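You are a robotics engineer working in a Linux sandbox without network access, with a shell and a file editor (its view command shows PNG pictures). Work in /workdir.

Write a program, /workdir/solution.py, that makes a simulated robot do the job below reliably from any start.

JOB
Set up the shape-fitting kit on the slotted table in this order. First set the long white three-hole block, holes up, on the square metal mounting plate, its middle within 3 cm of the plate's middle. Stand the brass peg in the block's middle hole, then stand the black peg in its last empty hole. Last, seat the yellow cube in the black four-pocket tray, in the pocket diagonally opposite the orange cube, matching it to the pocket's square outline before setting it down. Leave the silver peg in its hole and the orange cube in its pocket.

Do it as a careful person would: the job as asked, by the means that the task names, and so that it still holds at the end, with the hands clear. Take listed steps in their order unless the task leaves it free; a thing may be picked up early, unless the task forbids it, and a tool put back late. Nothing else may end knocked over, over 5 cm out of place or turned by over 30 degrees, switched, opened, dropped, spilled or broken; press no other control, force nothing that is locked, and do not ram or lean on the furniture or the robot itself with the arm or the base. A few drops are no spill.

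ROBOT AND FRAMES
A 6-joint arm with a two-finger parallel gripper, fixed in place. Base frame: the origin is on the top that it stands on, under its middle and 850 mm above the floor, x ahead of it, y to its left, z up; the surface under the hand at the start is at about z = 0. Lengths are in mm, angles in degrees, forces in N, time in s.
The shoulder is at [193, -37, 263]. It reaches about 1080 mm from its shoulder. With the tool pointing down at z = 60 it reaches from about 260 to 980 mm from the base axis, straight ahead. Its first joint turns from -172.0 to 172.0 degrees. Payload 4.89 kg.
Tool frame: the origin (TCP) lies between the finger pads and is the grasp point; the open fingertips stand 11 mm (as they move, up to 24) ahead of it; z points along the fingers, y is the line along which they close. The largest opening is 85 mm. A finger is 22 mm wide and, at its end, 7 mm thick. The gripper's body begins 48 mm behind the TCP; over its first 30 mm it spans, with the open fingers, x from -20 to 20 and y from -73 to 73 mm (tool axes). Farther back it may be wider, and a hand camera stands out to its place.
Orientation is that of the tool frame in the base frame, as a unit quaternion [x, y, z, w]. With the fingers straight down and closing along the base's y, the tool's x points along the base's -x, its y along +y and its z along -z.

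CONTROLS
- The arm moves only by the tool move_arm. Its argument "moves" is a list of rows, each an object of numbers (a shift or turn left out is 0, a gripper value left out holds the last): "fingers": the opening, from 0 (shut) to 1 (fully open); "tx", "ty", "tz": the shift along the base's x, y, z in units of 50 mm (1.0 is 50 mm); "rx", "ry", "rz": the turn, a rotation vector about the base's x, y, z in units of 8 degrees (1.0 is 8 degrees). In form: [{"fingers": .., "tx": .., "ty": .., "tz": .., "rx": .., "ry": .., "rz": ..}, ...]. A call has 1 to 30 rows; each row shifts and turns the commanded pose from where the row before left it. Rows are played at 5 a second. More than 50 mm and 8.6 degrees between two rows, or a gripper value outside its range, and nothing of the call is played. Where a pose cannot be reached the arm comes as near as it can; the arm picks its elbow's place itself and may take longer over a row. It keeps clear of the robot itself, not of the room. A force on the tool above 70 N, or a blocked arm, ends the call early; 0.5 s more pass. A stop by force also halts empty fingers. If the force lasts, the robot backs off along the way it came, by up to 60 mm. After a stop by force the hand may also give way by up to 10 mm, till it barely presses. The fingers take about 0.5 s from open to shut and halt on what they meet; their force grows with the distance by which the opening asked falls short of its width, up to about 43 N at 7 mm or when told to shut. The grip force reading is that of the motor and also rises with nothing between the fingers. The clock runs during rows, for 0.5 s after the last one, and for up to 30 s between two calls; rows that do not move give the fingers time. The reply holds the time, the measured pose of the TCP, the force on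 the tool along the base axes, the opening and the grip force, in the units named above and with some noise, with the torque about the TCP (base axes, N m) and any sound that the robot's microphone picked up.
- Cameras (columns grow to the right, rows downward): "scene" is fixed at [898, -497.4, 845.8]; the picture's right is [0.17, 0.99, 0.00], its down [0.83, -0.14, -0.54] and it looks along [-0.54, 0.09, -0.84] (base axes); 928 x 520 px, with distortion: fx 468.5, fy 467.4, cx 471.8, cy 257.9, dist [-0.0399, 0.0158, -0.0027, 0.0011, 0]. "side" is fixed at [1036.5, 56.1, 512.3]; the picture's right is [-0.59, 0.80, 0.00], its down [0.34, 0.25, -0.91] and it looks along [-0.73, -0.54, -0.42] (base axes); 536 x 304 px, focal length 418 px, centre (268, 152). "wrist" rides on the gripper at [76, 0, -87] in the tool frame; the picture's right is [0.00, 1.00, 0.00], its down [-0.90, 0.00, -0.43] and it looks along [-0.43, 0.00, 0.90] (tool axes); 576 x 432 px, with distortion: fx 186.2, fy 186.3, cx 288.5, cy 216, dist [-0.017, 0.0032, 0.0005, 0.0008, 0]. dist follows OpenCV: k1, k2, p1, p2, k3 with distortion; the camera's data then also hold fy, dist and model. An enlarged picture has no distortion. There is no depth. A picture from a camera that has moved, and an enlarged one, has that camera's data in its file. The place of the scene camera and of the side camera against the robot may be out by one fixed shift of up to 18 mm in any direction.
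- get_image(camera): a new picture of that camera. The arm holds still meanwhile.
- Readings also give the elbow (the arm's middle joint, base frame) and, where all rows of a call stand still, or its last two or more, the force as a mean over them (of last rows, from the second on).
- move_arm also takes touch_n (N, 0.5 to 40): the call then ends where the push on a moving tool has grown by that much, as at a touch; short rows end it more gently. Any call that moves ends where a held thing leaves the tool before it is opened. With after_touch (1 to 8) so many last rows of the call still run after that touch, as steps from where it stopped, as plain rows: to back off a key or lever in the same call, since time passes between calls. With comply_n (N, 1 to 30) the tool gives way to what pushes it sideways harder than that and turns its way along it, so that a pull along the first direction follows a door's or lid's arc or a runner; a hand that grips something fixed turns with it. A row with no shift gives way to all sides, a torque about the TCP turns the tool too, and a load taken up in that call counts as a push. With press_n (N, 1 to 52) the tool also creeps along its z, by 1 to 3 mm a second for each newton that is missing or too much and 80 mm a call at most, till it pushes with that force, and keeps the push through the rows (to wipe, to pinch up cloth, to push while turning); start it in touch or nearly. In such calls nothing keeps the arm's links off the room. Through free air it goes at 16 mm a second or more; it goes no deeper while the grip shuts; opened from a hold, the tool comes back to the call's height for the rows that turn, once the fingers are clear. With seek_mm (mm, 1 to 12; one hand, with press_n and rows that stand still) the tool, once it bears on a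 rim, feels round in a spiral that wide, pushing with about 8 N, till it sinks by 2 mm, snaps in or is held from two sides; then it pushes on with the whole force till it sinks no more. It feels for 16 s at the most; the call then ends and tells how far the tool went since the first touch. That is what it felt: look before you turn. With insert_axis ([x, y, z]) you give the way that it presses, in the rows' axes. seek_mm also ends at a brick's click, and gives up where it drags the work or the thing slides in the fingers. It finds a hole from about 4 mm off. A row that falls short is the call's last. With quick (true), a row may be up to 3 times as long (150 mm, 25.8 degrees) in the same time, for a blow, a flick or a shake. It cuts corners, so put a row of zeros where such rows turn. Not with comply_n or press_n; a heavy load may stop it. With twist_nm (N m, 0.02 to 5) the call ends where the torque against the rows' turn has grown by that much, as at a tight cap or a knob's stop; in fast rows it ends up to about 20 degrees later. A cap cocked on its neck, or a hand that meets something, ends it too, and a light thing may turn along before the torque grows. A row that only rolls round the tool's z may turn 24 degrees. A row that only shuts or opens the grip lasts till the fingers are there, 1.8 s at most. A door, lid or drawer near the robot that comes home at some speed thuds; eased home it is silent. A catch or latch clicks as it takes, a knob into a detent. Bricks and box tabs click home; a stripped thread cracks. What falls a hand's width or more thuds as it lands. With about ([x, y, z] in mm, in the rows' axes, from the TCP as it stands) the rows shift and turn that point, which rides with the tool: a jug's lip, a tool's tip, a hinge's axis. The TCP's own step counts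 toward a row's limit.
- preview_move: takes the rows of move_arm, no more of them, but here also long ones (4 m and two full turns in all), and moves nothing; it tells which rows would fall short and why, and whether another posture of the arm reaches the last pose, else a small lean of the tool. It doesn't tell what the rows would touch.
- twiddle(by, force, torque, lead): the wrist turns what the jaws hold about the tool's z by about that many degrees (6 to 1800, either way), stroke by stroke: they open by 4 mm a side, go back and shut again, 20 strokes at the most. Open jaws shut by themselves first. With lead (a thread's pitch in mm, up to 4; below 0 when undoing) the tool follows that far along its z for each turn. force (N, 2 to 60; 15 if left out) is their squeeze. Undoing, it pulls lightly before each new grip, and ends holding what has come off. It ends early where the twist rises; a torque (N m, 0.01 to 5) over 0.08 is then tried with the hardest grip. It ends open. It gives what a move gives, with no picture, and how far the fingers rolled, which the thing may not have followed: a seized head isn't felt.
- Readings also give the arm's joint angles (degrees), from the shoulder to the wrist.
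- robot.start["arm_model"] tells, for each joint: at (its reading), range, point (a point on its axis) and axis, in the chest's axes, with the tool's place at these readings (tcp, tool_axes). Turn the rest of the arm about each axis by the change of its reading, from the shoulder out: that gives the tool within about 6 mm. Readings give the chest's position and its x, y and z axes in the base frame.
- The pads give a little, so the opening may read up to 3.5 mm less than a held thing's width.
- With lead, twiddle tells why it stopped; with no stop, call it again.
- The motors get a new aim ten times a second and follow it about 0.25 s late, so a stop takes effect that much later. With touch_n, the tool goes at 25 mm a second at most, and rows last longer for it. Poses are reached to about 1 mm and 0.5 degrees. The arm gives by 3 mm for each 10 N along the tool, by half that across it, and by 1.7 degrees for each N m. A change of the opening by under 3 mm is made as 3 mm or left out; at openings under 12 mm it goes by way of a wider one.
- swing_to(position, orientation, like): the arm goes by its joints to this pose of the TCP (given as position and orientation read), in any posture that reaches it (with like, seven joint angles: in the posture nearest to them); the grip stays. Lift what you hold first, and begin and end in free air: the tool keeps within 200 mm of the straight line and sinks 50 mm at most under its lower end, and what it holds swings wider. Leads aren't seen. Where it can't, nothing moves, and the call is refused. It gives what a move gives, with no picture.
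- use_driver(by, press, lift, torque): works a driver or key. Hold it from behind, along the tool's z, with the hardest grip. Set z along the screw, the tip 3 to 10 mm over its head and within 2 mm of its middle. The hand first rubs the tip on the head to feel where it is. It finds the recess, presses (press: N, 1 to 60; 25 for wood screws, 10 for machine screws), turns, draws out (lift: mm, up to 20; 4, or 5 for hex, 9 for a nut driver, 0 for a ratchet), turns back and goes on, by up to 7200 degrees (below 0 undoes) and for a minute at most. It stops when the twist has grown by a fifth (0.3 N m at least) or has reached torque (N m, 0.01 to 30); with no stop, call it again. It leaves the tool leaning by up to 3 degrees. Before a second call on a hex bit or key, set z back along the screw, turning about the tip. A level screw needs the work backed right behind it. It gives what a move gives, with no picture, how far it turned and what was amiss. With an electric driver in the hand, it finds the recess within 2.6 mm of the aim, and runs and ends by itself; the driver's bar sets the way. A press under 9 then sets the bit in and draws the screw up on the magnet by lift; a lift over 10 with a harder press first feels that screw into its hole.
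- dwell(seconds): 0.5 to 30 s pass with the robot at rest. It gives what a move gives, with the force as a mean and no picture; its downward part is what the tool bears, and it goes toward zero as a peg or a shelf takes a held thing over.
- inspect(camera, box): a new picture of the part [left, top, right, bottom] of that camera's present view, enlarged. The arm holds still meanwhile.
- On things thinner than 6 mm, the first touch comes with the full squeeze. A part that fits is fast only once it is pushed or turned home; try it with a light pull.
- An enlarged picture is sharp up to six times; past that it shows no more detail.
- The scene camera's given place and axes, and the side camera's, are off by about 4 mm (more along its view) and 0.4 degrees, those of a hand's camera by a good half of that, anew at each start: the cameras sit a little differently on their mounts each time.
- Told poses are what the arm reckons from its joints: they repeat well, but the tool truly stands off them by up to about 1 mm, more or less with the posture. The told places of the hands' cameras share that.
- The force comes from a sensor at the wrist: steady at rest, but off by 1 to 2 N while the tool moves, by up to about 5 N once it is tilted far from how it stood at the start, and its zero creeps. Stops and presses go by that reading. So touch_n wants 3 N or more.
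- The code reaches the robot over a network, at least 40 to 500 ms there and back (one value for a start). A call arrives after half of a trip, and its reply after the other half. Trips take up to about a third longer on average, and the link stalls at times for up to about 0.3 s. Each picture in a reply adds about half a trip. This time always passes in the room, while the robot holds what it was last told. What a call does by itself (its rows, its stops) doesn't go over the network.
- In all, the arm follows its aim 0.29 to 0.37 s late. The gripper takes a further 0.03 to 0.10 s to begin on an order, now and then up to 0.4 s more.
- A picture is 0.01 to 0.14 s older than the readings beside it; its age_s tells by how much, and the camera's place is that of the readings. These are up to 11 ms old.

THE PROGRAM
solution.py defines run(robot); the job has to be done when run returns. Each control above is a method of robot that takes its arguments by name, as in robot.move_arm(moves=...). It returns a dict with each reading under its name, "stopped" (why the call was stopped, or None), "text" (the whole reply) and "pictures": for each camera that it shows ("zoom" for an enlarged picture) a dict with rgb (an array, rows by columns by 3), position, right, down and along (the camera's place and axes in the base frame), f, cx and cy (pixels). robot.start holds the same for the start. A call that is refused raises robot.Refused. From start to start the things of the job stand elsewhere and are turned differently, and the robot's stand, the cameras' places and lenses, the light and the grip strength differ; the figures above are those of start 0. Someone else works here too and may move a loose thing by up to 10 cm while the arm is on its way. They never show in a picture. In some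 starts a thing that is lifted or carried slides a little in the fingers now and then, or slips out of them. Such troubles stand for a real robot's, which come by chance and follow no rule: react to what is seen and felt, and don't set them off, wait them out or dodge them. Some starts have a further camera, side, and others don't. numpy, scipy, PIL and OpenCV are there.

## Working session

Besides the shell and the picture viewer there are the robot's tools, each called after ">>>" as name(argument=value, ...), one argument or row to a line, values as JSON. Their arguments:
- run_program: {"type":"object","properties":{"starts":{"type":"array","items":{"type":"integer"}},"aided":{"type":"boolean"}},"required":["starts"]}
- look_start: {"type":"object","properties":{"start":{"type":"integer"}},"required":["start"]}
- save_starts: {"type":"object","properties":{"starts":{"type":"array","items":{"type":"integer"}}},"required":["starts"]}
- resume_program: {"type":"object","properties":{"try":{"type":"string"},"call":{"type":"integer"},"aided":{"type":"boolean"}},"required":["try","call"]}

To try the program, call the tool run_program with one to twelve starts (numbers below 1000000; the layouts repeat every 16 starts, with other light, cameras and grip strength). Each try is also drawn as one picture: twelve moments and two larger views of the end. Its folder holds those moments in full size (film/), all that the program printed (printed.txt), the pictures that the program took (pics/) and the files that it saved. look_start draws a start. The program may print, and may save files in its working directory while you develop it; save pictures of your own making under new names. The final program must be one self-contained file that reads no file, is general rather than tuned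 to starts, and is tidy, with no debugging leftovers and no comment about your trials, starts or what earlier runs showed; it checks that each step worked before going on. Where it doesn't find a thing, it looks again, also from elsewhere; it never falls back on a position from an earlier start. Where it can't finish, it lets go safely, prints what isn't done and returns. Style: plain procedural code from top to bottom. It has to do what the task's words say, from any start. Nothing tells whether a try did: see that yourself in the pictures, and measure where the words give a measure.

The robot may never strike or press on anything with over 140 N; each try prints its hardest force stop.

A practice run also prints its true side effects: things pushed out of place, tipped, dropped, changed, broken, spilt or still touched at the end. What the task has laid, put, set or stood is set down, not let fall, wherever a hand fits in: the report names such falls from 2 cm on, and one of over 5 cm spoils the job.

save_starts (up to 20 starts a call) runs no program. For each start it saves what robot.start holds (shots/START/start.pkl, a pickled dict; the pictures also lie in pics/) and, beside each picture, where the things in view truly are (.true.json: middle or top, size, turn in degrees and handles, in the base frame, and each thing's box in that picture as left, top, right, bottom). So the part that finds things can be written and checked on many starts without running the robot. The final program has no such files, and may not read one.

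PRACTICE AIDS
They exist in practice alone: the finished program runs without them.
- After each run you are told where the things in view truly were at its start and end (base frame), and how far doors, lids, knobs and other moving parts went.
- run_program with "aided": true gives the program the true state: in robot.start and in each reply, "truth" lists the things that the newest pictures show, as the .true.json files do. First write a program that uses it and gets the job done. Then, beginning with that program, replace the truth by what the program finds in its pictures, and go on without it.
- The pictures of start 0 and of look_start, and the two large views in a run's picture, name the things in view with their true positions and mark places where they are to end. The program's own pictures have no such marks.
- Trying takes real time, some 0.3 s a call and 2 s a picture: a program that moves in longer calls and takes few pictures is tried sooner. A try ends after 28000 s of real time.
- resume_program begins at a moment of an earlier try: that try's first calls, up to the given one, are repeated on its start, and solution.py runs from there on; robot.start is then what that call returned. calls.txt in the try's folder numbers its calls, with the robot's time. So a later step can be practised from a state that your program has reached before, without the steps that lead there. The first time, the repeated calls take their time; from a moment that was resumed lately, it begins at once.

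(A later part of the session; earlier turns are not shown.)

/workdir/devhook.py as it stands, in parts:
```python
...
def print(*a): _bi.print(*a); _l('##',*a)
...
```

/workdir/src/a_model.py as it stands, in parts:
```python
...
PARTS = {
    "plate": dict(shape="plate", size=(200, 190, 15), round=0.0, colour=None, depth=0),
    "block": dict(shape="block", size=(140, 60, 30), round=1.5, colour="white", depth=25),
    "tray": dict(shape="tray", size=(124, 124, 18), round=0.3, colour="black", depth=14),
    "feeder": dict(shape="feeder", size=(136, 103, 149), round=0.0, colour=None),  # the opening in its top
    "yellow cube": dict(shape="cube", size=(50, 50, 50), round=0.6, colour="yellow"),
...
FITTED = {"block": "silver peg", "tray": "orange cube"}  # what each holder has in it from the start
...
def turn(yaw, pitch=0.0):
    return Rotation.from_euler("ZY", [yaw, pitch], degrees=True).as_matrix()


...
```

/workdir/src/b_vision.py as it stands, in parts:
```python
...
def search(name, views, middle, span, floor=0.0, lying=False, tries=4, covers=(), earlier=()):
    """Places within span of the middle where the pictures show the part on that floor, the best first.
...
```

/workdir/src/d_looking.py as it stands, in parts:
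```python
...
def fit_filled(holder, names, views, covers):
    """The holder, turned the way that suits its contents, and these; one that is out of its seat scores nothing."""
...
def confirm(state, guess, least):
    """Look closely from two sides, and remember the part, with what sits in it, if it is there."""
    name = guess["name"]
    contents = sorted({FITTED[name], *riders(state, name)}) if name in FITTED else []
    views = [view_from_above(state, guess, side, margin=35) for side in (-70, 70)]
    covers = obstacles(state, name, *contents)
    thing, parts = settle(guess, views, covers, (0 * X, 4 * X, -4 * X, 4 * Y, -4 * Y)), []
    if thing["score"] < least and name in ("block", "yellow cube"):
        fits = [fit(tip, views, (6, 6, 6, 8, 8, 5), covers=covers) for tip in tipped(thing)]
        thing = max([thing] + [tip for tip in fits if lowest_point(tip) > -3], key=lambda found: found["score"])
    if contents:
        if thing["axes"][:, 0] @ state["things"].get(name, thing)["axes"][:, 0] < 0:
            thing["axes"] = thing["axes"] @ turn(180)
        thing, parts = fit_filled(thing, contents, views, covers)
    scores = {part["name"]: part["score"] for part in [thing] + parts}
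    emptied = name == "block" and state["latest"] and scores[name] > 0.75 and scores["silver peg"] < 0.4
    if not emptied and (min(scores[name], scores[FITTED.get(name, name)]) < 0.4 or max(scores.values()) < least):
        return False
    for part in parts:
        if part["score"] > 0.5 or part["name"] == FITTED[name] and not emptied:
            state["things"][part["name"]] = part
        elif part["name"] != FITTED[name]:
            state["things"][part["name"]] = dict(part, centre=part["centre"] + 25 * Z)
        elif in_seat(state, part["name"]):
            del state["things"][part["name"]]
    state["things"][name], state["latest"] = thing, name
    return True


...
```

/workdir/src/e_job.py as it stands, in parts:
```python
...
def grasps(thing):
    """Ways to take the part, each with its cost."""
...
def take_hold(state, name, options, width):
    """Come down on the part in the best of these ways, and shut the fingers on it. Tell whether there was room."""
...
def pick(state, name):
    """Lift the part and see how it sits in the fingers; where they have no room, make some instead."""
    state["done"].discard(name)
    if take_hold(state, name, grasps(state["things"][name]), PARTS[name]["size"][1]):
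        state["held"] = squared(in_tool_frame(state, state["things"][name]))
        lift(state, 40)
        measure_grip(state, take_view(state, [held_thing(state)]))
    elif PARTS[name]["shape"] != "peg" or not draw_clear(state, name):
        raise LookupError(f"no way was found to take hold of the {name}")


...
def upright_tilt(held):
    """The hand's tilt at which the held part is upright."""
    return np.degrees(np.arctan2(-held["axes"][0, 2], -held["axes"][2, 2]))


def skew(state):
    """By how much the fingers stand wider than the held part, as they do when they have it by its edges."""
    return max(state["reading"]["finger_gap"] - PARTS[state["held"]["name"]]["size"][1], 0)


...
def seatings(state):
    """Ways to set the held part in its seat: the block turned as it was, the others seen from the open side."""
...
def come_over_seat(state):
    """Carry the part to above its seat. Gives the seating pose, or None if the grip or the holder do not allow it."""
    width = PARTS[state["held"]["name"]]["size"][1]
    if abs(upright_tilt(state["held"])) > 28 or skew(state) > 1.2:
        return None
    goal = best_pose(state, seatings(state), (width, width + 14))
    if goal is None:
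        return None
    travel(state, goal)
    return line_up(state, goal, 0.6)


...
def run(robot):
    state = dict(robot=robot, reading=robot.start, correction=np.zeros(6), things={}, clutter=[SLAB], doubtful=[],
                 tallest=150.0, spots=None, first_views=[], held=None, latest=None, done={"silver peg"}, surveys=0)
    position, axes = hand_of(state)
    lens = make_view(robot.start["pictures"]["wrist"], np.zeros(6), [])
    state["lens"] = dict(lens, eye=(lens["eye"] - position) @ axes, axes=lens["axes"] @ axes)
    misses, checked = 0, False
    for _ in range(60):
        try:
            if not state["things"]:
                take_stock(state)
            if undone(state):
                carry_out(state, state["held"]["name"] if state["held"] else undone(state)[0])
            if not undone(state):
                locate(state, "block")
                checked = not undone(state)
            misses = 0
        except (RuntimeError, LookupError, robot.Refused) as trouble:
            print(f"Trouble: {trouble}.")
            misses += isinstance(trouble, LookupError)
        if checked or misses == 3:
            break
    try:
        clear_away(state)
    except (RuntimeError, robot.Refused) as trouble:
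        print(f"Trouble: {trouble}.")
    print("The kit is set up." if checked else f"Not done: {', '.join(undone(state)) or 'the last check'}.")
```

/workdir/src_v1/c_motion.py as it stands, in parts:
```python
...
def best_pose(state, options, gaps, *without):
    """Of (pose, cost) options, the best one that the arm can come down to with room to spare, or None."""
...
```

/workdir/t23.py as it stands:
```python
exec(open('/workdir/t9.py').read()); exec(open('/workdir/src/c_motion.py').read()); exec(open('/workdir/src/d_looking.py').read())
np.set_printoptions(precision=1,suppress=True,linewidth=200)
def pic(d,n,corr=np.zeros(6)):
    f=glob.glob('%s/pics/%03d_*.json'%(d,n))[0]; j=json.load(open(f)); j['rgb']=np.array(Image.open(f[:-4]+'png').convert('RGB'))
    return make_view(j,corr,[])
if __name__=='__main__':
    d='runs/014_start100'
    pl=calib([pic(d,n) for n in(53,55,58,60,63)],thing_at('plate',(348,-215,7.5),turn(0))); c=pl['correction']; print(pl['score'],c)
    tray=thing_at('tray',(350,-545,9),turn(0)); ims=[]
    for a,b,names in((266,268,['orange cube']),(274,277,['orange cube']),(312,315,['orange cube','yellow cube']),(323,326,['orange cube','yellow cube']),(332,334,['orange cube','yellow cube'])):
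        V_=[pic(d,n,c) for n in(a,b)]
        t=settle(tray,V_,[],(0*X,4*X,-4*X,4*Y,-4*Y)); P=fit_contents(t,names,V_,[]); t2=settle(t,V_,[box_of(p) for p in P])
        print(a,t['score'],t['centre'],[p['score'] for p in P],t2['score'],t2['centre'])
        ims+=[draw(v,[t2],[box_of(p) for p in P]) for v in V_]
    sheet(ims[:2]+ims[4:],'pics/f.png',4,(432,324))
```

```bash
cd /workdir && cat src/c_motion.py && cat devhook.py
```

```text
# ---------------------------------------------------------------- what is where
# The state holds the robot, its last reading, the camera's calibration, the parts as last seen,
# the other things on the table, and the held part (in the tool frame).

def hand_of(state):
    reading = state["reading"]
    return np.array(reading["position"], float), Rotation.from_quat(reading["orientation"]).as_matrix()


def pose_of(state):
    position, axes = hand_of(state)
    return unwound(np.r_[position, angle_of(axes[:, 1]) - 90, np.degrees(np.arctan2(-axes[2, 0], -axes[2, 2]))])


def in_tool_frame(state, thing):
    position, axes = hand_of(state)
    return thing_at(thing["name"], (thing["centre"] - position) @ axes, axes.T @ thing["axes"])


def held_thing(state):
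    (position, axes), held = hand_of(state), state["held"]
    return thing_at(held["name"], position + axes @ held["centre"], axes @ held["axes"])


def in_seat(state, name):
    thing, holder = state["things"].get(name), state["things"].get(SEATS[name][0])
    return bool(thing and holder and not (state["held"] and state["held"]["name"] == name) and sits_in(thing, holder))


def riders(state, holder):
    """The parts that sit in their seats in a loose holder, and so go where it goes."""
    return [name for name in SEATS if SEATS[name][0] == holder and holder in FITTED and in_seat(state, name)]


def remember(state, thing):
    for name in riders(state, thing["name"]):
        state["things"][name] = seated(name, thing)
    state["things"][thing["name"]] = thing


def obstacles(state, *without):
    """Boxes for all that is known to stand on the table, but for the named parts and the held one."""
    if state["held"]:
        without += (state["held"]["name"], *riders(state, state["held"]["name"]))
    return state["clutter"] + [box_of(thing) for name, thing in state["things"].items() if name not in without]


# ---------------------------------------------------------------- reach and room

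def posture(pose):
    """The arm at a hand pose: its first and last joints' angles, its stretch and its wrist joints' places."""
    axes = tool_axes(pose)
    outer = pose[:3] - TOOL_LENGTH * axes[:, 2]
    radius = max(np.hypot(*(outer - SHOULDER)[:2]), WRIST_OFFSET)
    base = angle_of(outer - SHOULDER) - np.degrees(np.arcsin(WRIST_OFFSET / radius))
    link = unit(np.cross(axes[:, 2], heading(base + 90)))
    middle = outer - WRIST_LENGTH * link
    inner = middle - WRIST_OFFSET * heading(base + 90)
    return dict(base=base, roll=np.degrees(np.arctan2(np.cross(axes[:, 0], link) @ axes[:, 2], -link @ axes[:, 0])),
                radius=radius, stretch=np.linalg.norm(inner - SHOULDER), wrist=np.array([outer, middle, inner]))


def unwound(pose):
    """The pose with its yaw counted so that going to it keeps the last joint within its range."""
    arm = posture(pose)
    yaw = arm["base"] - arm["roll"]
    return np.r_[pose[:3], yaw + wrap(pose[3] - yaw), pose[4]]


def reachable(pose):
    arm = posture(pose)
    return (BASE_RANGE[0] < arm["base"] < BASE_RANGE[1] and abs(arm["roll"]) < ROLL_LIMIT
            and arm["stretch"] < ARM_REACH and arm["radius"] > 220)


def within_reach(pose):
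    """The pose, drawn toward the base and swung round it as far as the arm's limits ask."""
    pose = np.array(pose, float)
    for _ in range(100):
        if posture(pose)["stretch"] < ARM_REACH:
            break
        pose[:2] -= 4 * heading(angle_of(pose[:3] - SHOULDER))[:2]
    swing = np.clip(posture(pose)["base"], *BASE_RANGE) - posture(pose)["base"]
    return np.r_[SHOULDER + turn(swing) @ (pose[:3] - SHOULDER), pose[3] + swing, pose[4]]


def hand_points(*gaps):
    return np.vstack([surface_points(low, high) for gap in gaps for low, high in gripper_spans(gap)])


def room(pose, points, boxes):
    """How far the hand's points and the wrist stay from each box, and last from the table."""
    points, wrist = pose[:3] + points @ tool_axes(pose).T, posture(pose)["wrist"]
    gaps = [min(box_distance(points, box).min() if box_distance(pose[:3], box) < 260 else 99.0,
                box_distance(wrist, box).min() - 62) for box in boxes]
    return np.array(gaps + [min(points[:, 2].min(), wrist[:, 2].min() - 62)])


def arc(start, goal, height, bulge=0, step=38):
    """Poses from above the start to above the goal, on a curve round the robot's base."""
    ends = [np.r_[np.hypot(*(pose[:3] - SHOULDER)[:2]), angle_of(pose[:3] - SHOULDER), max(pose[2], height), pose[3:]]
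            for pose in (start, goal)]
    count = 2 + int((np.linalg.norm(goal[:2] - start[:2]) + abs(bulge) + abs(goal[3:] - start[3:]).sum()) / step)
    return [within_reach(np.r_[(SHOULDER + (radius + bulge * np.sin(phase)) * heading(bearing))[:2], z, yaw, tilt])
            for (radius, bearing, z, yaw, tilt), phase in zip(np.linspace(*ends, count), np.linspace(0, np.pi, count))]


def route(state, goal):
    """A way to above the goal. An empty hand goes over everything; a part is carried low, clear of other things."""
    start, goal, held = pose_of(state), unwound(goal), state["held"]
    if not held:
        return arc(start, goal, 200)
    half = box_of(held)[2]
    points = np.vstack([hand_points(2 * half[1]), held["centre"] + surface_points(-half, half) @ held["axes"].T])
    boxes, shunned = obstacles(state) + state["doubtful"], obstacles(state, "plate", SEATS[held["name"]][0])
    far, options = np.linalg.norm(goal[:2] - start[:2]) > 100, []
    unseen = state["tallest"] if far else 12.0  # how high a thing may stand that is not among the boxes
    if held["name"] == "block" and unseen < 100:  # a higher fall could throw the silver peg out
        unseen = 30 + abs(held["centre"][0]) / 2
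    for bulge in (0, 70, -70, 140, -140) if far else (0,):
        height = 60.0 if held["name"] == "block" else 80.0
        for _ in range(12):
            path = arc(start, goal, height, bulge, 19)
            gaps = np.array([room(pose, points, boxes) for pose in path])
            lack = max(14 - gaps[:, :-1].min(), unseen + 14 - gaps[:, -1].min())
            if lack < 1:
                break
            height += lack + 1
        near = sum(np.maximum(70 - box_distance(np.array(path)[:, :3] * (1, 1, 0), box), 0).sum() for box in shunned)
        options.append((height + abs(bulge) / 4 + near / 10, path))
    return min(options, key=lambda option: option[0])[1]


def best_pose(state, options, gaps, *without):
    """Of (pose, cost) options, the best one that the arm can come down to with room to spare, or None."""
    points, boxes, ranked = hand_points(*gaps), obstacles(state, *without), []
    for pose, cost in options:
        if reachable(pose) and reachable(raised(pose, HOVER)):
            spare = room(pose, points, state["doubtful"] + boxes)
            if spare[len(state["doubtful"]):].min() > 0.5:
                cramped = np.maximum(15 - spare[:-1], 0) ** 2 / 15
                ranked.append((cost + cramped.sum() + abs(posture(pose)["roll"]) / 90, unwound(pose)))
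    for _, pose in sorted(ranked, key=lambda option: option[0]):
        path = arc(pose_of(state), pose, 200)[::3] + [raised(pose, HOVER), pose]
        if "fall short" not in state["robot"].preview_move(moves=rows_along(state, path, 500, 90))["text"]:
            return pose
    return None


# ---------------------------------------------------------------- moving

def rows_along(state, path, step, turn_step=7):
    (position, axes), last, rows = hand_of(state), pose_of(state), []
    for goal in path:
        count = 1 + int(max(np.linalg.norm(goal[:3] - last[:3]) / step, abs(goal[3:] - last[3:]).sum() / turn_step))
        for pose in np.linspace(last, goal, count + 1)[1:]:
            spin = np.degrees(Rotation.from_matrix(tool_axes(pose) @ axes.T).as_rotvec())
            values = np.r_[(pose[:3] - position) / 50, spin / 8]
            rows.append(dict(zip(("tx", "ty", "tz", "rx", "ry", "rz"), values.tolist())))
            position, axes = pose[:3], tool_axes(pose)
        last = goal
    return rows


def play(state, rows, **feel):
    """Play the rows and tell whether what was felt for ended them. Any other stop, or a lost part, is raised."""
    for first in range(0, len(rows), 30):
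        reading = state["reading"] = state["robot"].move_arm(moves=rows[first:first + 30], **feel)
        if state["held"] and reading["finger_gap"] < PARTS[state["held"]["name"]]["size"][1] - 8:
            lost = held_thing(state)
            state["held"] = None
            remember(state, thing_at(lost["name"], (*lost["centre"][:2], box_of(lost)[2][2]),
                                     turn(angle_of(lost["axes"][:, 1]) - 90)))
            state["reading"] = state["robot"].dwell(seconds=1.5)
            raise RuntimeError(f"the {lost['name']} slipped out of the fingers")
        if reading["stopped"] and not feel:
            raise RuntimeError(reading["stopped"])
        if reading["stopped"]:
            return True
    return False


def follow(state, path):
    play(state, rows_along(state, path, 20 if state["held"] else 45) + [STILL] * 2)


def travel(state, goal):
    follow(state, route(state, goal))


def lift(state, height):
    count = 1 + int(height / 12)
    play(state, [dict(tz=float(height) / count / 50)] * count + [STILL])


def lower(state, depth, step=2.5):
    """Go straight down by that much at most, and tell whether something was touched."""
    count = 1 + int(abs(depth) / step)
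    return play(state, [dict(tz=-float(depth) / count / 50)] * count + [STILL], touch_n=4)


def set_gap(state, gap):
    if abs(state["reading"]["finger_gap"] - gap) > 3:
        play(state, [dict(fingers=gap / 85)] * 3)




# ======== dev hook (not part of the final program)
import pickle as _pk, time as _tm, traceback as _tb, builtins as _bi
_TN={'plate':'mounting plate','block':'peg block','tray':'cube pallet','black peg':'plastic peg','silver peg':'aluminium peg','feeder':'screw feeder'}
_T={}; _log=open('log.txt','w'); _S={}; _shots=[]
def _l(*a): _bi.print('%5.0f'%_S.get('clock',0),*a,file=_log,flush=True)
def print(*a): _bi.print(*a); _l('##',*a)
np.set_printoptions(precision=1,suppress=True,linewidth=200)
class _Rob:
    def __init__(s,r): s.r=r; s.start=r.start; s.Refused=r.Refused; s.upd(r.start)
    def upd(s,x):
        _S['clock']=x.get('clock',_S.get('clock',0))
        for t in x.get('truth',[]):
            if 'centre' in t or 'top' in t: _T[t['name']]=dict(t,c=np.array(t.get('centre',t.get('top')),float))
    def __getattr__(s,n):
        def f(**k):
            x=getattr(s.r,n)(**k); s.upd(x)
            if n=='preview_move' and 'fall short' in x['text']: _l('   preview',x['text'][:200].replace('\n',' '))
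            if n=='move_arm':
                if x['stopped']: _l('   stop',x['position'],x['ft_force'],x['stopped'][:70])
                elif 'seek_mm' not in k:
                    want=np.array(_S.get('pos',s.start['position']))+50*np.array([[r.get(q,0) for q in('tx','ty','tz')] for r in k['moves']]).sum(0)
                    if np.linalg.norm(want-x['position'])>3: _l('   SHORT',want,x['position'],x['text'][:300].replace('\n',' '))
                if x.get('heard'): _l('   heard',x['heard'])
            if 'position' in x: _S['pos']=x['position']
            if n in('inspect','get_image'): _S['n']=_S.get('n',0)+1
            return x
        return f
def _err(t):
    g=_T.get(_TN.get(t['name'],t['name']))
    return '%s %s y%.0f up%.2f s%.2f'%(t['name'],t['centre'],angle_of(t['axes'][:,0]),t['axes'][2,2],t['score'])+(' ERR %s tilt%s'%(t['centre']-g['c'],g.get('tilt')) if g else '')
def _wrap(name,after):
    f=globals()[name]
    def g(*a,**k):
        r=f(*a,**k)
        try: after(r,*a,**k)
        except Exception: _l(_tb.format_exc())
        return r
    globals()[name]=g
_wrap('calibrate',lambda r,*a:_l('calib',_err(r),r['correction'][:3],np.degrees(r['correction'][3:])*10))
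_wrap('search',lambda r,n,v,m,sp,floor=0,lying=False,*a,**k:r and _l('  search',floor,lying,_err(r[0]),['%.2f'%t['merit'] for t in r[:6 if 'spare' in n else 3]]))
_wrap('settle',lambda r,*a:_S.setdefault('settle',[]).append(r))
def _conf(r,s,g,least):
    L=_S.pop('settle'); _l('confirm #%d'%_S['n'],r,_err(L[-1]),' '.join('%s%.2f'%(t['name'][:2],t['score']) for t in L[:-1]))
_wrap('confirm',_conf)
_wrap('best_pose',lambda r,s,o,*a:_l(' pose',r,None if r is None else room(r,hand_points(*a[0]),obstacles(s,*a[1:]))[:-1].min().round(1)))
_wrap('look_again',lambda r,s,n:_l(' again #%d'%_S['n'],_err(s['things'][n])))
_wrap('route',lambda r,s,g:s['held'] and _l(' route z%.0f'%min(p[2] for p in r)))
_wrap('fit',lambda r,*a,**k:_S.setdefault('fits',[]).append(r))
def _grip(r,s,v):
    p,a=hand_of(s); t=thing_at(r['name'],p+a@r['centre'],a@r['axes']); t['score']=match_score(t,[dict(v,covers=v['covers'][:-1])])
    _l(' grip #%d'%_S['n'],r['centre'],'tilt %.1f'%upright_tilt(r),_err(t),'F',s['reading']['grip_force'])
_wrap('measure_grip',_grip)
_wrap('line_up',lambda r,s,*a:_l(' line',None if r is None else r-pose_of(s),_err(_S['fits'][-1])))
_wrap('lower',lambda r,s,*a:_l(' lower',r,pose_of(s),s['reading']['ft_force']))
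_wrap('take_view',lambda r,s,*a,**k:_shots.append(dict(n=_S['n'],truth=dict(_T),things=dict(s['things']),held=s['held'],reading={q:s['reading'][q] for q in('position','orientation','finger_gap')},view=dict({q:r[q] for q in r if q not in('image','colours')}))))
_run=run
def run(robot):
    t=_tm.time(); c=_tm.process_time()
    try: _run(_Rob(robot))
    except BaseException: _l(_tb.format_exc()); raise
    finally: _l('real %.0f cpu %.0f'%(_tm.time()-t,_tm.process_time()-c)); _pk.dump(_shots,open('shots.pkl','wb'))

# ---- practice scenarios, by start number // 1000 (aided practice only)
import os as _os, re as _re
_start=int((_re.findall(r'start(\d+)',_os.getcwd()) or [0])[0]); _sc=_start//1000; _rng=np.random.default_rng(_start); _did=set()
def _once(k):
    if k in _did: return False
    _did.add(k); return True
def _fool(s,n):
    t=s['things'][n]; d=_rng.uniform(15,100)*heading(_rng.uniform(0,360)); _l('@@ belief moved',n,d)
    remember(s,dict(t,centre=t['centre']+d,axes=turn(_rng.uniform(-20,20))@t['axes']))
def _drop(s):
    _l('@@ drop at',pose_of(s)); s['robot'].move_arm(moves=[dict(fingers=min(1,(s['reading']['finger_gap']+10)/85))]*5)
    held=s['held']; s['held']=None; lift(s,40); s['held']=dict(held,centre=held['centre']+np.array([0,0,40.])); play(s,[dict(fingers=0)]*3)
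_pick,_cos=pick,come_over_seat
def pick(s,n):
    if _sc==1 and _once('p'+n): _fool(s,n)
    if _sc==3 and 'peg' in n and _once('p'+n):
        t=s['things'][n]; o=[(grasp_pose(t['centre']+12*Z,y,-45,20),0) for y in range(0,360,15)]
        take_hold(s,n,o,20); s['held']=squared(in_tool_frame(s,s['things'][n])); lift(s,45); measure_grip(s,take_view(s,[held_thing(s)]))
        H=s['things']['plate' if n=='brass peg' else 'block']; h=box_of(H)[2]; o=[]
        for k,sg in [(1,1),(1,-1)]+[(0,1),(0,-1)]*(n=='brass peg'):
            c=H['centre']+H['axes'][:,k]*sg*(h[k]+12.5)+(h[2]+14)*Z+(30*H['axes'][:,0] if n=='black peg' else 0)
            o+=[(placing_pose(s['held'],c,angle_of(H['axes'][:,1-k])+f,45),0) for f in(0,180)]
        o=[q for q,_ in o if reachable(q)]; g=unwound(max(o,key=lambda q:room(q,hand_points(20,30),obstacles(s)).min()-abs(posture(q)['roll'])/1000)); _l('@@ lay',g,room(g,hand_points(20,30),obstacles(s)).min())
        travel(s,g); follow(s,[raised(g,20),g]); _drop(s)
    _pick(s,n)
def come_over_seat(s):
    n=s['held']['name']
    if _sc==1 and n in('brass peg','yellow cube') and _once('c'+n): _fool(s,SEATS[n][0])
    if _sc==2 and _once('c'+n):
        g=seating_pose(s,s['held'],pose_of(s)[3]) if abs(upright_tilt(s['held']))<28 else pose_of(s); g=g+np.r_[_rng.uniform(0,90 if n!='block' else 130)*heading(_rng.uniform(0,360)),0,0]
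        travel(s,within_reach(g)); _drop(s)
    return _cos(s)
_cos2=come_over_seat
def come_over_seat(s):
    n=s['held']['name']
    if _sc==4 and n in('yellow cube','block') and _once('c'+n):
        g=seating_pose(s,s['held'],pose_of(s)[3]); H=s['things'][SEATS[n][0]]
        if n=='block': g=g+np.r_[H['axes'][:,_rng.integers(2)]*_rng.choice([-1,1])*_rng.uniform(85,115),0,0]
        else:
            g=best_pose(s,seatings(s),(50,64)); o=[(-_rng.uniform(8,20),0),(0,_rng.uniform(8,20)),(-50,0),(-_rng.uniform(8,16),-_rng.uniform(8,16)),(10,10),(-59,12)][_start%6]
            g=g+np.r_[H['axes']@np.r_[o,0],0,0]
        travel(s,within_reach(g))
        if n!='block': follow(s,[raised(g,30)])
        _drop(s)
    return _cos2(s)
_co=carry_out
def carry_out(s,n):
    if _sc==5 and n=='brass peg' and _once('sv'):
        take_hold(s,'silver peg',grasps(s['things']['silver peg']),20); s['held']=squared(in_tool_frame(s,s['things']['silver peg'])); lift(s,45); measure_grip(s,take_view(s,[held_thing(s)]))
        sp=s['spots']; fr=np.min([box_distance(sp,b) for b in obstacles(s)],axis=0); c=sp[(fr>70)&(np.linalg.norm(sp-s['things']['block']['centre'],axis=1)<300)]; c=c[_rng.integers(len(c))]
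        g=best_pose(s,[(placing_pose(s['held'],c+50*Z,y,-45),_rng.uniform(0,10)) for y in range(0,360,20)],(30,)); travel(s,g); follow(s,[g])
        s['held']=None; set_gap(s,40); lift(s,60); s['done'].add('silver peg'); _l('@@ silver dropped',c); locate(s,'block'); return
    _co(s,n)
```

```bash
cd /workdir && cat src/b_vision.py; grep -n "confirm" runs/016_start5000/log.txt | cut -c1-190 | head -12; grep -c preview runs/016_start5001/log.txt; head -40 runs/016_start5001/log.txt | cut -c1-200 | grep -v search
```

```text
# ---------------------------------------------------------------- pictures

def make_view(picture, correction, covers):
    """A picture with its colour layers, its calibrated camera and the boxes that are in its way."""
    image = cv2.GaussianBlur(picture["rgb"].astype(np.float32), (0, 0), 0.7)
    hue, saturation, _ = cv2.split(cv2.cvtColor(image / 255, cv2.COLOR_RGB2HSV))
    light = image.mean(2)
    light = light / max(np.percentile(light, 80), 1.0)
    vivid, pale = np.interp(saturation, (0.33, 0.5), (0, 1)), np.interp(saturation, (0.35, 0.55), (1, 0))
    colours = dict(yellow=vivid * np.interp(hue, (31, 36, 62, 72), (0, 1, 1, 0)),
                   orange=vivid * np.interp(hue, (13, 18, 31, 36), (0, 1, 1, 0)),
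                   black=pale * np.interp(light, (0.38, 0.6), (1, 0)),
                   white=pale * np.interp(light, (0.55, 0.85), (0, 1)))
    view = dict(image=image, colours={name: layer.astype(np.float32) for name, layer in colours.items()},
                eye=np.array(picture["position"], float),
                axes=unit(np.array([picture["right"], picture["down"], picture["along"]], float)),
                focal=np.array([picture["f"], picture.get("fy", picture["f"])]),
                middle=np.array([picture["cx"], picture["cy"]]) - 0.5,
                distortion=picture.get("dist", (0, 0, 0, 0, 0)), covers=covers)
    return shifted_view(view, correction)


def shifted_view(view, change):
    """The view with its camera shifted and turned, both along the camera's own axes."""
    return dict(view, eye=view["eye"] + change[:3] @ view["axes"],
                axes=Rotation.from_rotvec(change[3:]).as_matrix().T @ view["axes"])


def project(view, points):
    local = (points - view["eye"]) @ view["axes"].T
    depth = np.maximum(local[..., 2], 1.0)
    x, y = np.clip(local[..., 0] / depth, -3, 3), np.clip(local[..., 1] / depth, -3, 3)
    k1, k2, p1, p2, k3 = view["distortion"]
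    r2 = x * x + y * y
    gain = 1 + r2 * (k1 + r2 * (k2 + r2 * k3))
    bent = np.stack([x * gain + 2 * p1 * x * y + p2 * (r2 + 2 * x * x),
                     y * gain + 2 * p2 * x * y + p1 * (r2 + 2 * y * y)], -1)
    return view["middle"] + view["focal"] * bent


def in_picture(view, pixels, margin=3):
    return ((pixels > margin) & (pixels < np.array(view["image"].shape[1::-1]) - 1 - margin)).all(-1)


def sample(image, pixels):
    return cv2.remap(image, pixels.astype(np.float32), None, cv2.INTER_LINEAR, borderMode=cv2.BORDER_REPLICATE)


# ---------------------------------------------------------------- fitting a part to pictures

def match_edges(view, thing, reach, covers):
    """For each visible model edge point: how far off the picture's edge is, in mm across it.

    Returns the points, the directions in space that those distances are measured along, the
    distances, the size of a pixel there, and whether an edge was found at all.
    """
    points, directions = outline(thing, view["eye"])
    keep = in_picture(view, project(view, points)) & ~hidden(points, view["eye"], view["covers"] + covers)
    points, directions = points[keep], directions[keep]
    if len(points) < 6:
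        return np.zeros((0, 3)), np.zeros((0, 3)), np.zeros(0), np.zeros(0), np.zeros(0, bool)
    across = unit(np.cross(directions, points - view["eye"]))
    pixels = project(view, points)
    along = unit(project(view, points + 0.5 * directions) - pixels)
    normal = along[:, ::-1] * (1, -1)
    per_mm = ((project(view, points + 0.5 * across) - pixels) * normal).sum(1) * 2
    normal, pixel = normal * np.sign(per_mm)[:, None], 1 / np.maximum(abs(per_mm), 1e-3)
    span = max(2.0, reach / np.median(pixel))
    steps = np.arange(-int(span) - 2, int(span) + 3)
    line = pixels[:, None] + steps[:, None] * normal[:, None]
    before, at, after = [sample(view["image"], line + side * along[:, None]) for side in (-1, 0, 1)]
    profile = (before + at + after) / 3
    slope = np.linalg.norm(profile[:, 2:] - profile[:, :-2], axis=2)
    sideways = np.linalg.norm(after - before, axis=2)[:, 1:-1]
    contrast = slope / (np.linalg.norm(profile[:, 1:-1], axis=2) + 60)
    peak = (slope[:, 1:-1] >= slope[:, 2:]) & (slope[:, 1:-1] > slope[:, :-2])
    peak &= (contrast[:, 1:-1] > 0.035) & (sideways[:, 1:-1] < 0.5 * slope[:, 1:-1])
    merit = peak * np.sqrt(np.minimum(contrast[:, 1:-1], 0.4)) * np.exp(-(steps[2:-2] / span) ** 2)
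    rows, best = np.arange(len(points)), merit.argmax(1)
    left, centre, right = [slope[rows, best + k] for k in range(3)]
    fine = np.clip(0.5 * (right - left) / np.maximum(2 * centre - left - right, 1e-6), -0.5, 0.5)
    return points, across, (steps[best + 2] + fine) * pixel, pixel, merit[rows, best] > 0


def fit(thing, views, freedom, frame=np.eye(3), covers=(), reach=6.0, calibrate=False):
    """Move the thing till its edges lie on those of the pictures, and score the match from 0 to 1.

    freedom gives how far it may be expected to shift along and turn about each axis of the frame.
    With calibrate, the camera's place on the hand is fitted too and returned as "correction".
    """
    spread = np.r_[freedom[:3], np.radians(freedom[3:]), np.r_[4, 4, 8, [0.008] * 3] * calibrate] + 1e-6
    total = np.zeros(12)
    for window in reach * np.array([1, 0.7, 0.5, 0.3, 0.2, 0.15, 0.1]):
        rows, errors, pixels = [], [], []
        for view in views:
            view = shifted_view(view, total[6:])
            points, across, error, pixel, found = match_edges(view, thing, max(window, 1.0), list(covers))
            rows.append(np.hstack([across @ frame, np.cross(points - thing["centre"], across) @ frame,
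                                   -across @ view["axes"].T,
                                   -np.cross(points - view["eye"], across) @ view["axes"].T])[found])
            errors.append(error[found])
            pixels.append(pixel[found])
        rows, errors, pixels = np.vstack(rows), np.concatenate(errors), np.concatenate(pixels)
        change, noise = np.zeros(12), np.maximum(0.6, 1.5 * pixels)
        for width in (0.8, 0.5, 0.3, 0.2):
            misfit = (errors - rows @ change) / np.maximum(width * window, 0.6 * noise)
            weighted = rows.T / (1 + misfit ** 2) ** 2 / noise ** 2
            change = np.linalg.solve(weighted @ rows + np.diag(spread ** -2), weighted @ errors - total / spread ** 2)
        total += change
        thing = dict(thing, centre=thing["centre"] + frame @ change[:3],
                     axes=Rotation.from_rotvec(frame @ change[3:6]).as_matrix() @ thing["axes"])
    views = [shifted_view(view, total[6:]) for view in views]
    return dict(thing, score=match_score(thing, views, covers), correction=total[6:])


def match_score(thing, views, covers=()):
    """The share of the thing's visible edges that the pictures show, less if its colour is wrong."""
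    hits, tints, part = [], [], PARTS[thing["name"]]
    spots = np.array([(x, y, z) for x in (-0.3, 0.3) for y in (-0.35, 0.35) for z in (0, 0.4)]) * part["size"]
    spots = thing["centre"] + spots * (0.5 if part["shape"] == "peg" else 1) @ thing["axes"].T
    for view in views:
        _, _, error, pixel, found = match_edges(view, thing, 1.0, list(covers))
        hits += list(found & (abs(error) < np.maximum(0.7, pixel)))
        shown = in_picture(view, project(view, spots)) & ~hidden(spots, view["eye"], view["covers"] + list(covers))
        if part["colour"] and shown.any():
            tints += list(sample(view["colours"][part["colour"]], project(view, spots[shown])[None])[0])
    tint = min(1.0, np.mean(tints) / 0.6) if tints else 1.0
    return sum(hits) / max(len(hits), 0.25 * len(EDGE_MODELS[thing["name"]][0])) * tint


# ---------------------------------------------------------------- searching the table

def level_grid(corner, shape, cell, height):
    columns, rows = np.meshgrid(*[corner[k] + cell * (np.arange(shape[k]) + 0.5) for k in (0, 1)])
    return np.dstack([columns, rows, np.full(rows.shape, float(height))])


def top_view(views, corner, shape, height, colour):
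    """What the pictures agree on in a level plane: edge directions (as doubled angles) and a colour."""
    coarse = level_grid(corner, shape // 4, 4 * CELL, height)
    sums = np.zeros((*shape[::-1], 4), np.float32)
    for view in views:
        pixels = project(view, coarse)
        weight = in_picture(view, pixels) * np.maximum(unit(view["eye"] - coarse)[..., 2] - 0.55, 0) ** 2
        weight[weight > 0] *= ~hidden(coarse[weight > 0], view["eye"], view["covers"])
        weight = cv2.erode(weight.astype(np.float32), np.ones((3, 3), np.uint8))
        left, top, width, depth = cv2.boundingRect((weight > 0).astype(np.uint8))
        if min(width, depth) < 2:
            continue
        pixels, weight = [cv2.resize(layer[top:top + depth, left:left + width], None, fx=4, fy=4)
                          for layer in (pixels, weight)]
        blur = 0.4 * CELL * view["focal"][0] / max(view["eye"][2] - height, 100)
        flat = np.log(sample(cv2.GaussianBlur(view["image"], (0, 0), blur), pixels) + 25)
        dx, dy = cv2.Sobel(flat, cv2.CV_32F, 1, 0) / 8, cv2.Sobel(flat, cv2.CV_32F, 0, 1) / 8
        power = (dx * dx + dy * dy).sum(2) + 0.004
        tint = sample(view["colours"][colour], pixels) if colour else 0 * power
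        layers = np.dstack([(dy * dy - dx * dx).sum(2) / power, -2 * (dx * dy).sum(2) / power, tint, 1 + 0 * tint])
        sums[4 * top:4 * (top + depth), 4 * left:4 * (left + width)] += layers * weight[..., None]
    return sums[..., :3] / (sums[..., 3:] + 0.02)


def bare_spots(views, marks):
    """Places among the marks where the pictures show bare table, with no slot or other edge close by."""
    corner, shape = marks.min(0), 4 * (1 + (np.ptp(marks, axis=0) / (4 * CELL)).astype(int))
    edges = np.linalg.norm(top_view(views, corner, shape, 0.0, None)[..., :2], axis=-1)
    edges = cv2.dilate(edges, cv2.getStructuringElement(cv2.MORPH_ELLIPSE, (9, 9)))
    among = cv2.fillConvexPoly(np.zeros_like(edges), cv2.convexHull(((marks - corner) / CELL).astype(np.int32)), 1)
    return level_grid(corner, shape, CELL, 0.0)[(among > 0) & (edges < max(0.2, np.percentile(edges, 10)))][::5]


def template(name, axes):
    """The part seen from straight above, as weights for the edge layers and the colour layer."""
    points, directions = outline(thing_at(name, (0, 0, 0), axes), 1e5 * Z)
    level = (abs(directions[:, 2]) < 0.5) & (points[:, 2] > -1)
    points, directions = points[level], directions[level]
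    radius = int(np.linalg.norm(points[:, :2], axis=1).max() / CELL) + 6
    columns, rows = (np.round(points[:, :2] / CELL).astype(int) + radius).T
    angles = 2 * np.arctan2(directions[:, 1], directions[:, 0])
    layers = np.zeros((2 * radius + 1, 2 * radius + 1, 3), np.float32)
    np.add.at(layers, (rows, columns), np.c_[np.cos(angles), np.sin(angles), 0 * angles] / len(points))
    inside = np.zeros(layers.shape[:2], np.uint8)
    cv2.fillConvexPoly(inside, cv2.convexHull(np.c_[columns, rows].astype(np.int32)), 1)
    around = cv2.dilate(inside, np.ones((9, 9), np.uint8)) - cv2.dilate(inside, np.ones((3, 3), np.uint8))
    layers[..., 2] = 0.6 * (inside / inside.sum() - around / around.sum())
    return layers


def search(name, views, middle, span, floor=0.0, lying=False, tries=4, covers=(), earlier=()):
    """Places within span of the middle where the pictures show the part on that floor, the best first.

    Edges that the earlier pictures show too do not count.
    """
    part = PARTS[name]
    height, length = part["size"][0 if lying else 2], max(part["size"])
    period, step = (180, 10) if lying else dict(peg=(1, 1), cube=(90, 10), tray=(90, 5)).get(part["shape"], (180, 4))
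    turns = [turn(yaw, 90 * lying) for yaw in range(0, period, step)]
    shape = np.full(2, 4 * int((2 * span + length + 40) / (4 * CELL)))
    corner = middle[:2] - CELL * shape / 2
    plane = corner, shape, floor + (height / 2 if lying else height), part["colour"]
    layers = top_view(views, *plane) - top_view(earlier, *plane)
    scores = np.array([sum(cv2.filter2D(layers[..., k], -1, weights[..., k], borderType=cv2.BORDER_CONSTANT)
                           for k in range(3 if part["colour"] else 2))
                       for weights in (template(name, axes) for axes in turns)])
    best, places, found = scores.max(0), level_grid(corner, shape, CELL, floor + height / 2), []
    best[abs(places - middle)[..., :2].max(-1) > span] = -1
    for box in covers:
        best[box_distance(places - (height / 2 - 5) * Z, box) < 0] = -1
    for _ in range(tries):
        row, column = np.unravel_index(best.argmax(), best.shape)
        guess = thing_at(name, places[row, column], turns[scores[:, row, column].argmax()])
        near = sorted([view for view in views if faces(view, guess["centre"])],
                      key=lambda view: np.linalg.norm(view["eye"] - guess["centre"]))[:4]
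        if near and best[row, column] > 0.1:
            guess = fit(guess, near, (8, 8, 0, 0, 0, 8), covers=covers)
            found.append(dict(guess, merit=guess["score"] + 0.5 * best[row, column]))
        best[np.linalg.norm(places - places[row, column], axis=-1) < max(25, 0.4 * length)] = -1
    return sorted(found, key=lambda thing: -thing["merit"])


def faces(view, point):
    return in_picture(view, project(view, point)) and not hidden(point[None], view["eye"], view["covers"])[0]


10:  135 confirm #27 True silver peg [ 337.7 -276.8   35. ] y90 up1.00 s0.72 ERR [ 0.7 -0.8 -0. ] tilt0 bl0.90 si0.72 si0.42 bl0.98 bl0.98
24:  178 confirm #34 True silver peg [ 164.3 -597.    50. ] y90 up1.00 s0.73 ERR [ 0.3 -1.  -0. ] tilt0 bl0.92 si0.73 si0.23 bl1.00 bl1.00
34:  218 confirm #39 True silver peg [ 165. -507.   50.] y-90 up1.00 s0.10 ERR [-220.  -93.   40.] tilt90 bl1.00 si0.10 si0.46 bl1.00 bl1.00
47:  329 confirm #69 True silver peg [ 384.9 -414.5   10. ] y22 up0.00 s0.85 ERR [-0.1 -0.5 -0. ] tilt90 
59:  376 confirm #75 True silver peg [ 172.3 -505.8   44.5] y-90 up1.00 s0.45 ERR [-223.7 -100.8   14.5] tilt0 bl1.00 si0.11 si0.10 bl1.00 bl1.00
60:  382 confirm #77 True silver peg [ 395.9 -405.4   30. ] y20 up1.00 s0.84 ERR [-0.1 -0.4 -0. ] tilt0 
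80:  426 confirm #87 True silver peg [ 164.  -507.2   50. ] y-90 up1.00 s0.80 ERR [-1.  -0.2  0. ] tilt0 bl0.91 si0.80 si0.10 bl0.99 bl0.99
82:  433 confirm #89 True brass peg [ 275.2 -200.4   30. ] y0 up1.00 s0.93 ERR [ 0.2 -0.4 -0. ] tilt0 
96:  478 confirm #96 True silver peg [ 164.3 -507.6   50. ] y-90 up1.00 s0.83 ERR [-0.7 -0.6  0. ] tilt0 bl0.84 br0.81 si0.83 br0.81 si0.09 bl0.99 bl0.99 bl0.99 br0.81
98:  485 confirm #98 True black peg [ 597.1 -476.3   30. ] y0 up1.00 s0.96 ERR [ 0.1 -0.3  0. ] tilt0 
126:  540 confirm #111 True silver peg [ 164.  -507.5   50. ] y-90 up1.00 s0.86 ERR [-1.  -0.5  0. ] tilt0 bl0.77 bl0.86 br0.82 si0.86 bl0.00 br0.82 si0.86 bl0.99 bl0.99 bl0.99 bl0.99 bl0.87
128:  547 confirm #113 True orange cube [ 524.9 -579.8   29. ] y90 up1.00 s0.99 ERR [-0.1 -0.8 -0. ] tilt0 tr0.74 or0.00 or0.99 or0.01 or0.00 tr0.84 tr0.84
636
   95 calib plate [ 248.  -214.2    7.5] y0 up1.00 s0.87 ERR [ 0.   0.8 -7.5] tiltNone [ 0.3 -1.8 -1.2] [-3.1  0.7 -2.6]
  132 confirm #27 True silver peg [ 417.8 -170.1   35. ] y0 up1.00 s0.69 ERR [-0.2  0.9  0. ] tilt0 bl0.78 si0.69 si0.11 bl0.84 bl0.84
  132  pose [ 462.6 -170.7   23.7    0.2    0. ] 16.3
  140  again #28 block [ 463.  -170.8   15. ] y0 up1.00 s1.00 ERR [-0.   0.2  0. ] tilt0
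  146  lower False [ 462.9 -171.5   24.2    0.2    0.1] [-1.3, -0.2, -0.2]
  146  again #29 block [ 463.4 -170.5   15. ] y0 up1.00 s0.81 ERR [0.4 0.5 0. ] tilt0
  149  grip #30 [0.5 0.3 8.5] tilt -0.3 block [ 462.  -170.8   55.1] y0 up1.00 s0.71 ERR [-1.   0.2  1.1] tilt0 F 39.2
  149  pose [ 248.5 -214.5   38.5    0.3   -0.3] 4.7
  149  route z69
  155  grip #31 [0.5 0.4 8.2] tilt -0.2 block [ 248.3 -214.1   61. ] y0 up1.00 s0.78 ERR [-0.7  0.9  1. ] tilt1 F 38.7
  155  line [ -0.2  -0.1 -31.    0.    0.1] block [ 248.6 -214.3   46.7] y0 up0.88 s0.32 ERR [ -0.4   0.7 -13.3] tilt1
  159  grip #32 [0.4 0.4 8.5] tilt -0.2 block [ 248.7 -213.9   44. ] y1 up1.00 s0.75 ERR [-0.3  0.1  1. ] tilt0 F 38.8
  159  line [ -0.6  -0.2 -14.   -0.4  -0.5] block [ 249.9 -214.3   28.3] y1 up0.89 s0.30 ERR [  0.9  -0.3 -14.7] tilt0
  162    stop [249.5, -214.6, 39.3] [-0.7, -0.3, -3.4] stopped in row 7: the force on the tool changed by as much as was aske
  162  lower True [ 249.5 -214.6   39.3    0.7    0.3] [-0.7, -0.3, -3.4]
  173 confirm #34 True silver peg [ 204.7 -214.3   50. ] y1 up1.00 s0.81 ERR [-0.3  0.7  0. ] tilt0 bl0.86 si0.81 si0.09 bl0.92 bl0.92
  173 ## The block is in place.
  173    preview would fall short: row 4 (row 4: the arm would meet the robot's body; short by 38.0 mm and 0.0 degrees; no clear posture reaches the last pose from here; it does with the tool turned b
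  173    preview would fall short: row 4 (row 4: the arm would meet the robot's body; short by 38.0 mm and 0.0 degrees; no clear posture reaches the last pose from here; it does with the tool turned b
  173    preview would fall short: row 4 (row 4: the arm would meet the robot's body; short by 38.0 mm and 0.0 degrees; no clear posture reaches the last pose from here; it does with the tool turned b
  173    preview would fall short: row 5 (row 5: the arm would meet the robot's body; short by 39.0 mm and 0.0 degrees; no clear posture reaches the last pose from here; it does with the tool turned b
  173    preview would fall short: row 5 (row 5: the arm would meet the robot's body; short by 39.0 mm and 0.0 degrees; no clear posture reaches the last pose from here; it does with the tool turned b
  173    preview would fall short: row 5 (row 5: the arm would meet the robot's body; short by 39.0 mm and 0.0 degrees; no clear posture reaches the last pose from here; it does with the tool turned b
  173    preview would fall short: row 5 (row 5: the arm would meet the robot's body; short by 39.0 mm and 0.0 degrees; no clear posture reaches the last pose from here; it does with the tool turned b
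  173    preview would fall short: row 4 (row 4: the arm would meet the robot's body; short by 38.0 mm and 0.0 degrees; no clear posture reaches the last pose from here; it does with the tool turned b
  173  pose [ 206.3 -215.2   75.4  -30.   -10. ] 5.0
  182  again #35 silver peg [ 204.8 -214.8   50. ] y1 up1.00 s0.89 ERR [-0.2  0.2  0. ] tilt0
  188  lower False [ 206.4 -215.8   75.6  -30.1  -10. ] [-0.2, -0.2, 0.5]
  188  again #36 silver peg [ 204.5 -214.7   50. ] y1 up1.00 s0.95 ERR [-0.5  0.3  0. ] tilt0
  192  grip #37 [-2.2  0.2 25.8] tilt -9.9 silver peg [ 204.4 -213.7   94.3] y-30 up1.00 s0.96 ERR [-0.6  0.3 -0.7] tilt0 F 39.1
  192  pose [ 284.8 -408.1   69.8  -20.   -45. ] 54.6
  192  route z131
```

```bash
cd /workdir && cat > t29.py <<'E'
import re,glob,numpy as np
T=[];F=[]
for f in sorted(glob.glob('runs/0*_start*/log.txt')):
    for l in open(f):
        m=re.search(r'confirm #\d+ (True|False) silver peg .*? s(\d\.\d\d) ERR \[(.*?)\]',l)
        if m and ' bl' in l:
            e=np.array(m[3].split(),float); (T if np.linalg.norm(e)<4 else F).append((float(m[2]),f[5:22],l.split('#')[1][:3]))
print(len(T),sorted(T)[:14]); print(np.percentile([t[0] for t in T],[1,5,25,50]))
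print(len(F),sorted(F)[::-1][:14])
E
python t29.py; cat t24.py | head -40
```

```text
29 [(0.66, '016_start5003/log', '27 '), (0.69, '016_start5001/log', '27 '), (0.7, '016_start116/log.', '51 '), (0.7, '016_start5003/log', '118'), (0.71, '016_start5003/log', '105'), (0.72, '016_start5000/log', '27 '), (0.72, '016_start5003/log', '34 '), (0.73, '016_start5000/log', '34 '), (0.73, '016_start5003/log', '84 '), (0.74, '016_start116/log.', '71 '), (0.74, '016_start5002/log', '107'), (0.74, '016_start5003/log', '93 '), (0.75, '016_start116/log.', '100'), (0.75, '016_start116/log.', '44 ')]
[0.6684 0.694  0.73   0.75  ]
91 [(0.45, '016_start5001/log', '507'), (0.45, '016_start5001/log', '419'), (0.45, '016_start5001/log', '267'), (0.45, '016_start5001/log', '163'), (0.45, '016_start5000/log', '75 '), (0.44, '016_start5001/log', '435'), (0.44, '016_start5001/log', '411'), (0.44, '016_start5001/log', '275'), (0.44, '016_start5001/log', '243'), (0.44, '016_start5001/log', '187'), (0.43, '016_start5001/log', '451'), (0.43, '016_start5001/log', '355'), (0.43, '016_start5001/log', '259'), (0.43, '016_start5001/log', '203')]
# replay the holder confirmations of logged runs, old against new
import re,sys
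exec(open('/workdir/t23.py').read().split("if __name__")[0])
NEW=dict(globals()); OLD=dict(globals()); exec(open('/workdir/v3_looking.py').read(),OLD); exec(open('/workdir/src/d_looking.py').read(),NEW)
def go(G,things,V_,name):
    it=iter(V_); G['view_from_above']=lambda *a,**k:next(it)
    st=dict(things=dict(things),held=None,clutter=[]); ok=G['confirm'](st,things[name],0.65)
    return ok,st['things']
def show(ok,T,name,tr):
    C=[n for n in SEATS if SEATS[n][0]==name and n in T and sits_in(T[n],T[name])]
    e=T[name]['centre']-tr[TN[name]]['c'] if tr and TN[name] in tr else T[name]['centre']
    return ok,round(T[name]['score'],2),e,[(n[:2],round(float(T[n]['score']),2)) for n in C]
if sys.argv[1]=='100':
    d='runs/014_start100'; c=calib([pic(d,n) for n in(53,55,58,60,63)],thing_at('plate',(348,-215,7.5),turn(0)))['correction']
    tray=thing_at('tray',(350,-545,9),turn(0)); T={'tray':tray,**{n:seated(n,tray) for n in('orange cube','yellow cube')}}
    for G in(OLD,NEW): print(*show(*go(G,T,[pic(d,n,c) for n in(332,334)],'tray'),'tray',None))
else:
  R=[]
  for d in sys.argv[1:]:
    S,P=load_run(d)
    for n,ok,name in re.findall(r'confirm #(\d+) (True|False) (\w+)',open(d+'/log.txt').read()):
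        n=int(n); s=S[n-1]
        if ok!='True' or name not in('tray','block','silver','orange'): continue
        name={'silver':'block','orange':'tray'}.get(name,name)
        V_=[view_of(S[k],P[k]) for k in(n-2,n-1)]
        o,w=[show(*go(G,s['things'],V_,name),name,s['truth']) for G in(OLD,NEW)]
        R.append((name,w[1],np.hypot(*w[2][:2]),min([x[1] for x in w[3]] or [0])))
        if o[0]!=w[0] or abs(o[1]-w[1])>.08 or np.linalg.norm(o[2]-w[2])>1 or len(o[3])!=len(w[3]) or w[1]<.55 or R[-1][2]>2.5: print(d,n,name,*o,'|',*w)
  for name in('tray','block'): print(name,np.percentile([r[1:] for r in R if r[0]==name],[0,10,50,90,100],axis=0).T.round(2).tolist())
```

```bash
cd /workdir && python - <<'E'
p='src/d_looking.py'; s=open(p).read()
s=s.replace('''    if contents:
        if thing["axes"][:, 0] @ state["things"].get(name, thing)["axes"][:, 0] < 0:
            thing["axes"] = thing["axes"] @ turn(180)
        thing, parts = fit_filled(thing, contents, views, covers)
    scores = {part["name"]: part["score"] for part in [thing] + parts}
    emptied = name == "block" and state["latest"] and scores[name] > 0.75 and scores["silver peg"] < 0.4
    if not emptied and (min(scores[name], scores[FITTED.get(name, name)]) < 0.4 or max(scores.values()) < least):
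        return False
''','''    if contents:
        thing, parts = fit_filled(thing, contents, views, covers)
    scores = {part["name"]: part["score"] for part in [thing] + parts}
    emptied = name == "block" and state["latest"] and scores[name] > 0.8 and scores["silver peg"] < 0.4
    if not emptied and (min(scores[name], scores[FITTED.get(name, name)]) < 0.4 or max(scores.values()) < least):
        return False
    if emptied and thing["axes"][:, 0] @ state["things"][name]["axes"][:, 0] < 0:
        thing["axes"] = thing["axes"] @ turn(180)
''')
open(p,'w').write(s)
p='src/e_job.py'; s=open(p).read()
s=s.replace('''    if take_hold(state, name, grasps(state["things"][name]), PARTS[name]["size"][1]):
''','''    options = [(pose, cost + 10 * state["vain_tilts"].count((name, round(pose[4] / 10))))
               for pose, cost in grasps(state["things"][name])]
    if take_hold(state, name, options, PARTS[name]["size"][1]):
''')
s=s.replace('''    width = PARTS[state["held"]["name"]]["size"][1]
    if abs(upright_tilt(state["held"])) > 28 or skew(state) > 1.2:
        return None
    goal = best_pose(state, seatings(state), (width, width + 14))
    if goal is None:
        return None
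''','''    name, tilt = state["held"]["name"], upright_tilt(state["held"])
    if abs(tilt) > 28 or skew(state) > 1.2:
        return None
    goal = best_pose(state, seatings(state), PARTS[name]["size"][1] + np.array([0, 14]))
    if goal is None:
        state["vain_tilts"].append((name, round(tilt / 10)))
        return None
''')
s=s.replace('''                 tallest=150.0, spots=None, first_views=[], held=None, latest=None, done={"silver peg"}, surveys=0)
''','''                 tallest=150.0, spots=None, first_views=[], surveys=0, held=None, latest=None, vain_tilts=[],
                 done={"silver peg"})
''')
open(p,'w').write(s)
E
cat t23.py | head -40; cat t9.py | head -30; ls -d runs/01[0-36]_* runs/00[789]_* | wc -l
```

```text
exec(open('/workdir/t9.py').read()); exec(open('/workdir/src/c_motion.py').read()); exec(open('/workdir/src/d_looking.py').read())
np.set_printoptions(precision=1,suppress=True,linewidth=200)
def pic(d,n,corr=np.zeros(6)):
    f=glob.glob('%s/pics/%03d_*.json'%(d,n))[0]; j=json.load(open(f)); j['rgb']=np.array(Image.open(f[:-4]+'png').convert('RGB'))
    return make_view(j,corr,[])
if __name__=='__main__':
    d='runs/014_start100'
    pl=calib([pic(d,n) for n in(53,55,58,60,63)],thing_at('plate',(348,-215,7.5),turn(0))); c=pl['correction']; print(pl['score'],c)
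    tray=thing_at('tray',(350,-545,9),turn(0)); ims=[]
    for a,b,names in((266,268,['orange cube']),(274,277,['orange cube']),(312,315,['orange cube','yellow cube']),(323,326,['orange cube','yellow cube']),(332,334,['orange cube','yellow cube'])):
        V_=[pic(d,n,c) for n in(a,b)]
        t=settle(tray,V_,[],(0*X,4*X,-4*X,4*Y,-4*Y)); P=fit_contents(t,names,V_,[]); t2=settle(t,V_,[box_of(p) for p in P])
        print(a,t['score'],t['centre'],[p['score'] for p in P],t2['score'],t2['centre'])
        ims+=[draw(v,[t2],[box_of(p) for p in P]) for v in V_]
    sheet(ims[:2]+ims[4:],'pics/f.png',4,(432,324))
import sys,glob,json,pickle,numpy as np,cv2
from PIL import Image
exec(open('/workdir/dev.py').read())
def load_run(d):
    S=pickle.load(open(d+'/shots.pkl','rb'))
    P=sorted(f for f in glob.glob(d+'/pics/*.png') if not f.split('/')[-1].startswith('000_')); P.sort(key=lambda f:int(f.split('/')[-1].split('_')[0]))
    assert len(P)==len(S),(len(P),len(S))
    return S,P
def view_of(s,p):
    rgb=np.array(Image.open(p).convert('RGB')); v=s['view']
    w=make_view(dict(rgb=rgb,position=v['eye'],right=v['axes'][0],down=v['axes'][1],along=v['axes'][2],f=v['focal'][0],fy=v['focal'][1],cx=v['middle'][0]+.5,cy=v['middle'][1]+.5,dist=v['distortion']),np.zeros(6),v['covers'])
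    return w
55
```

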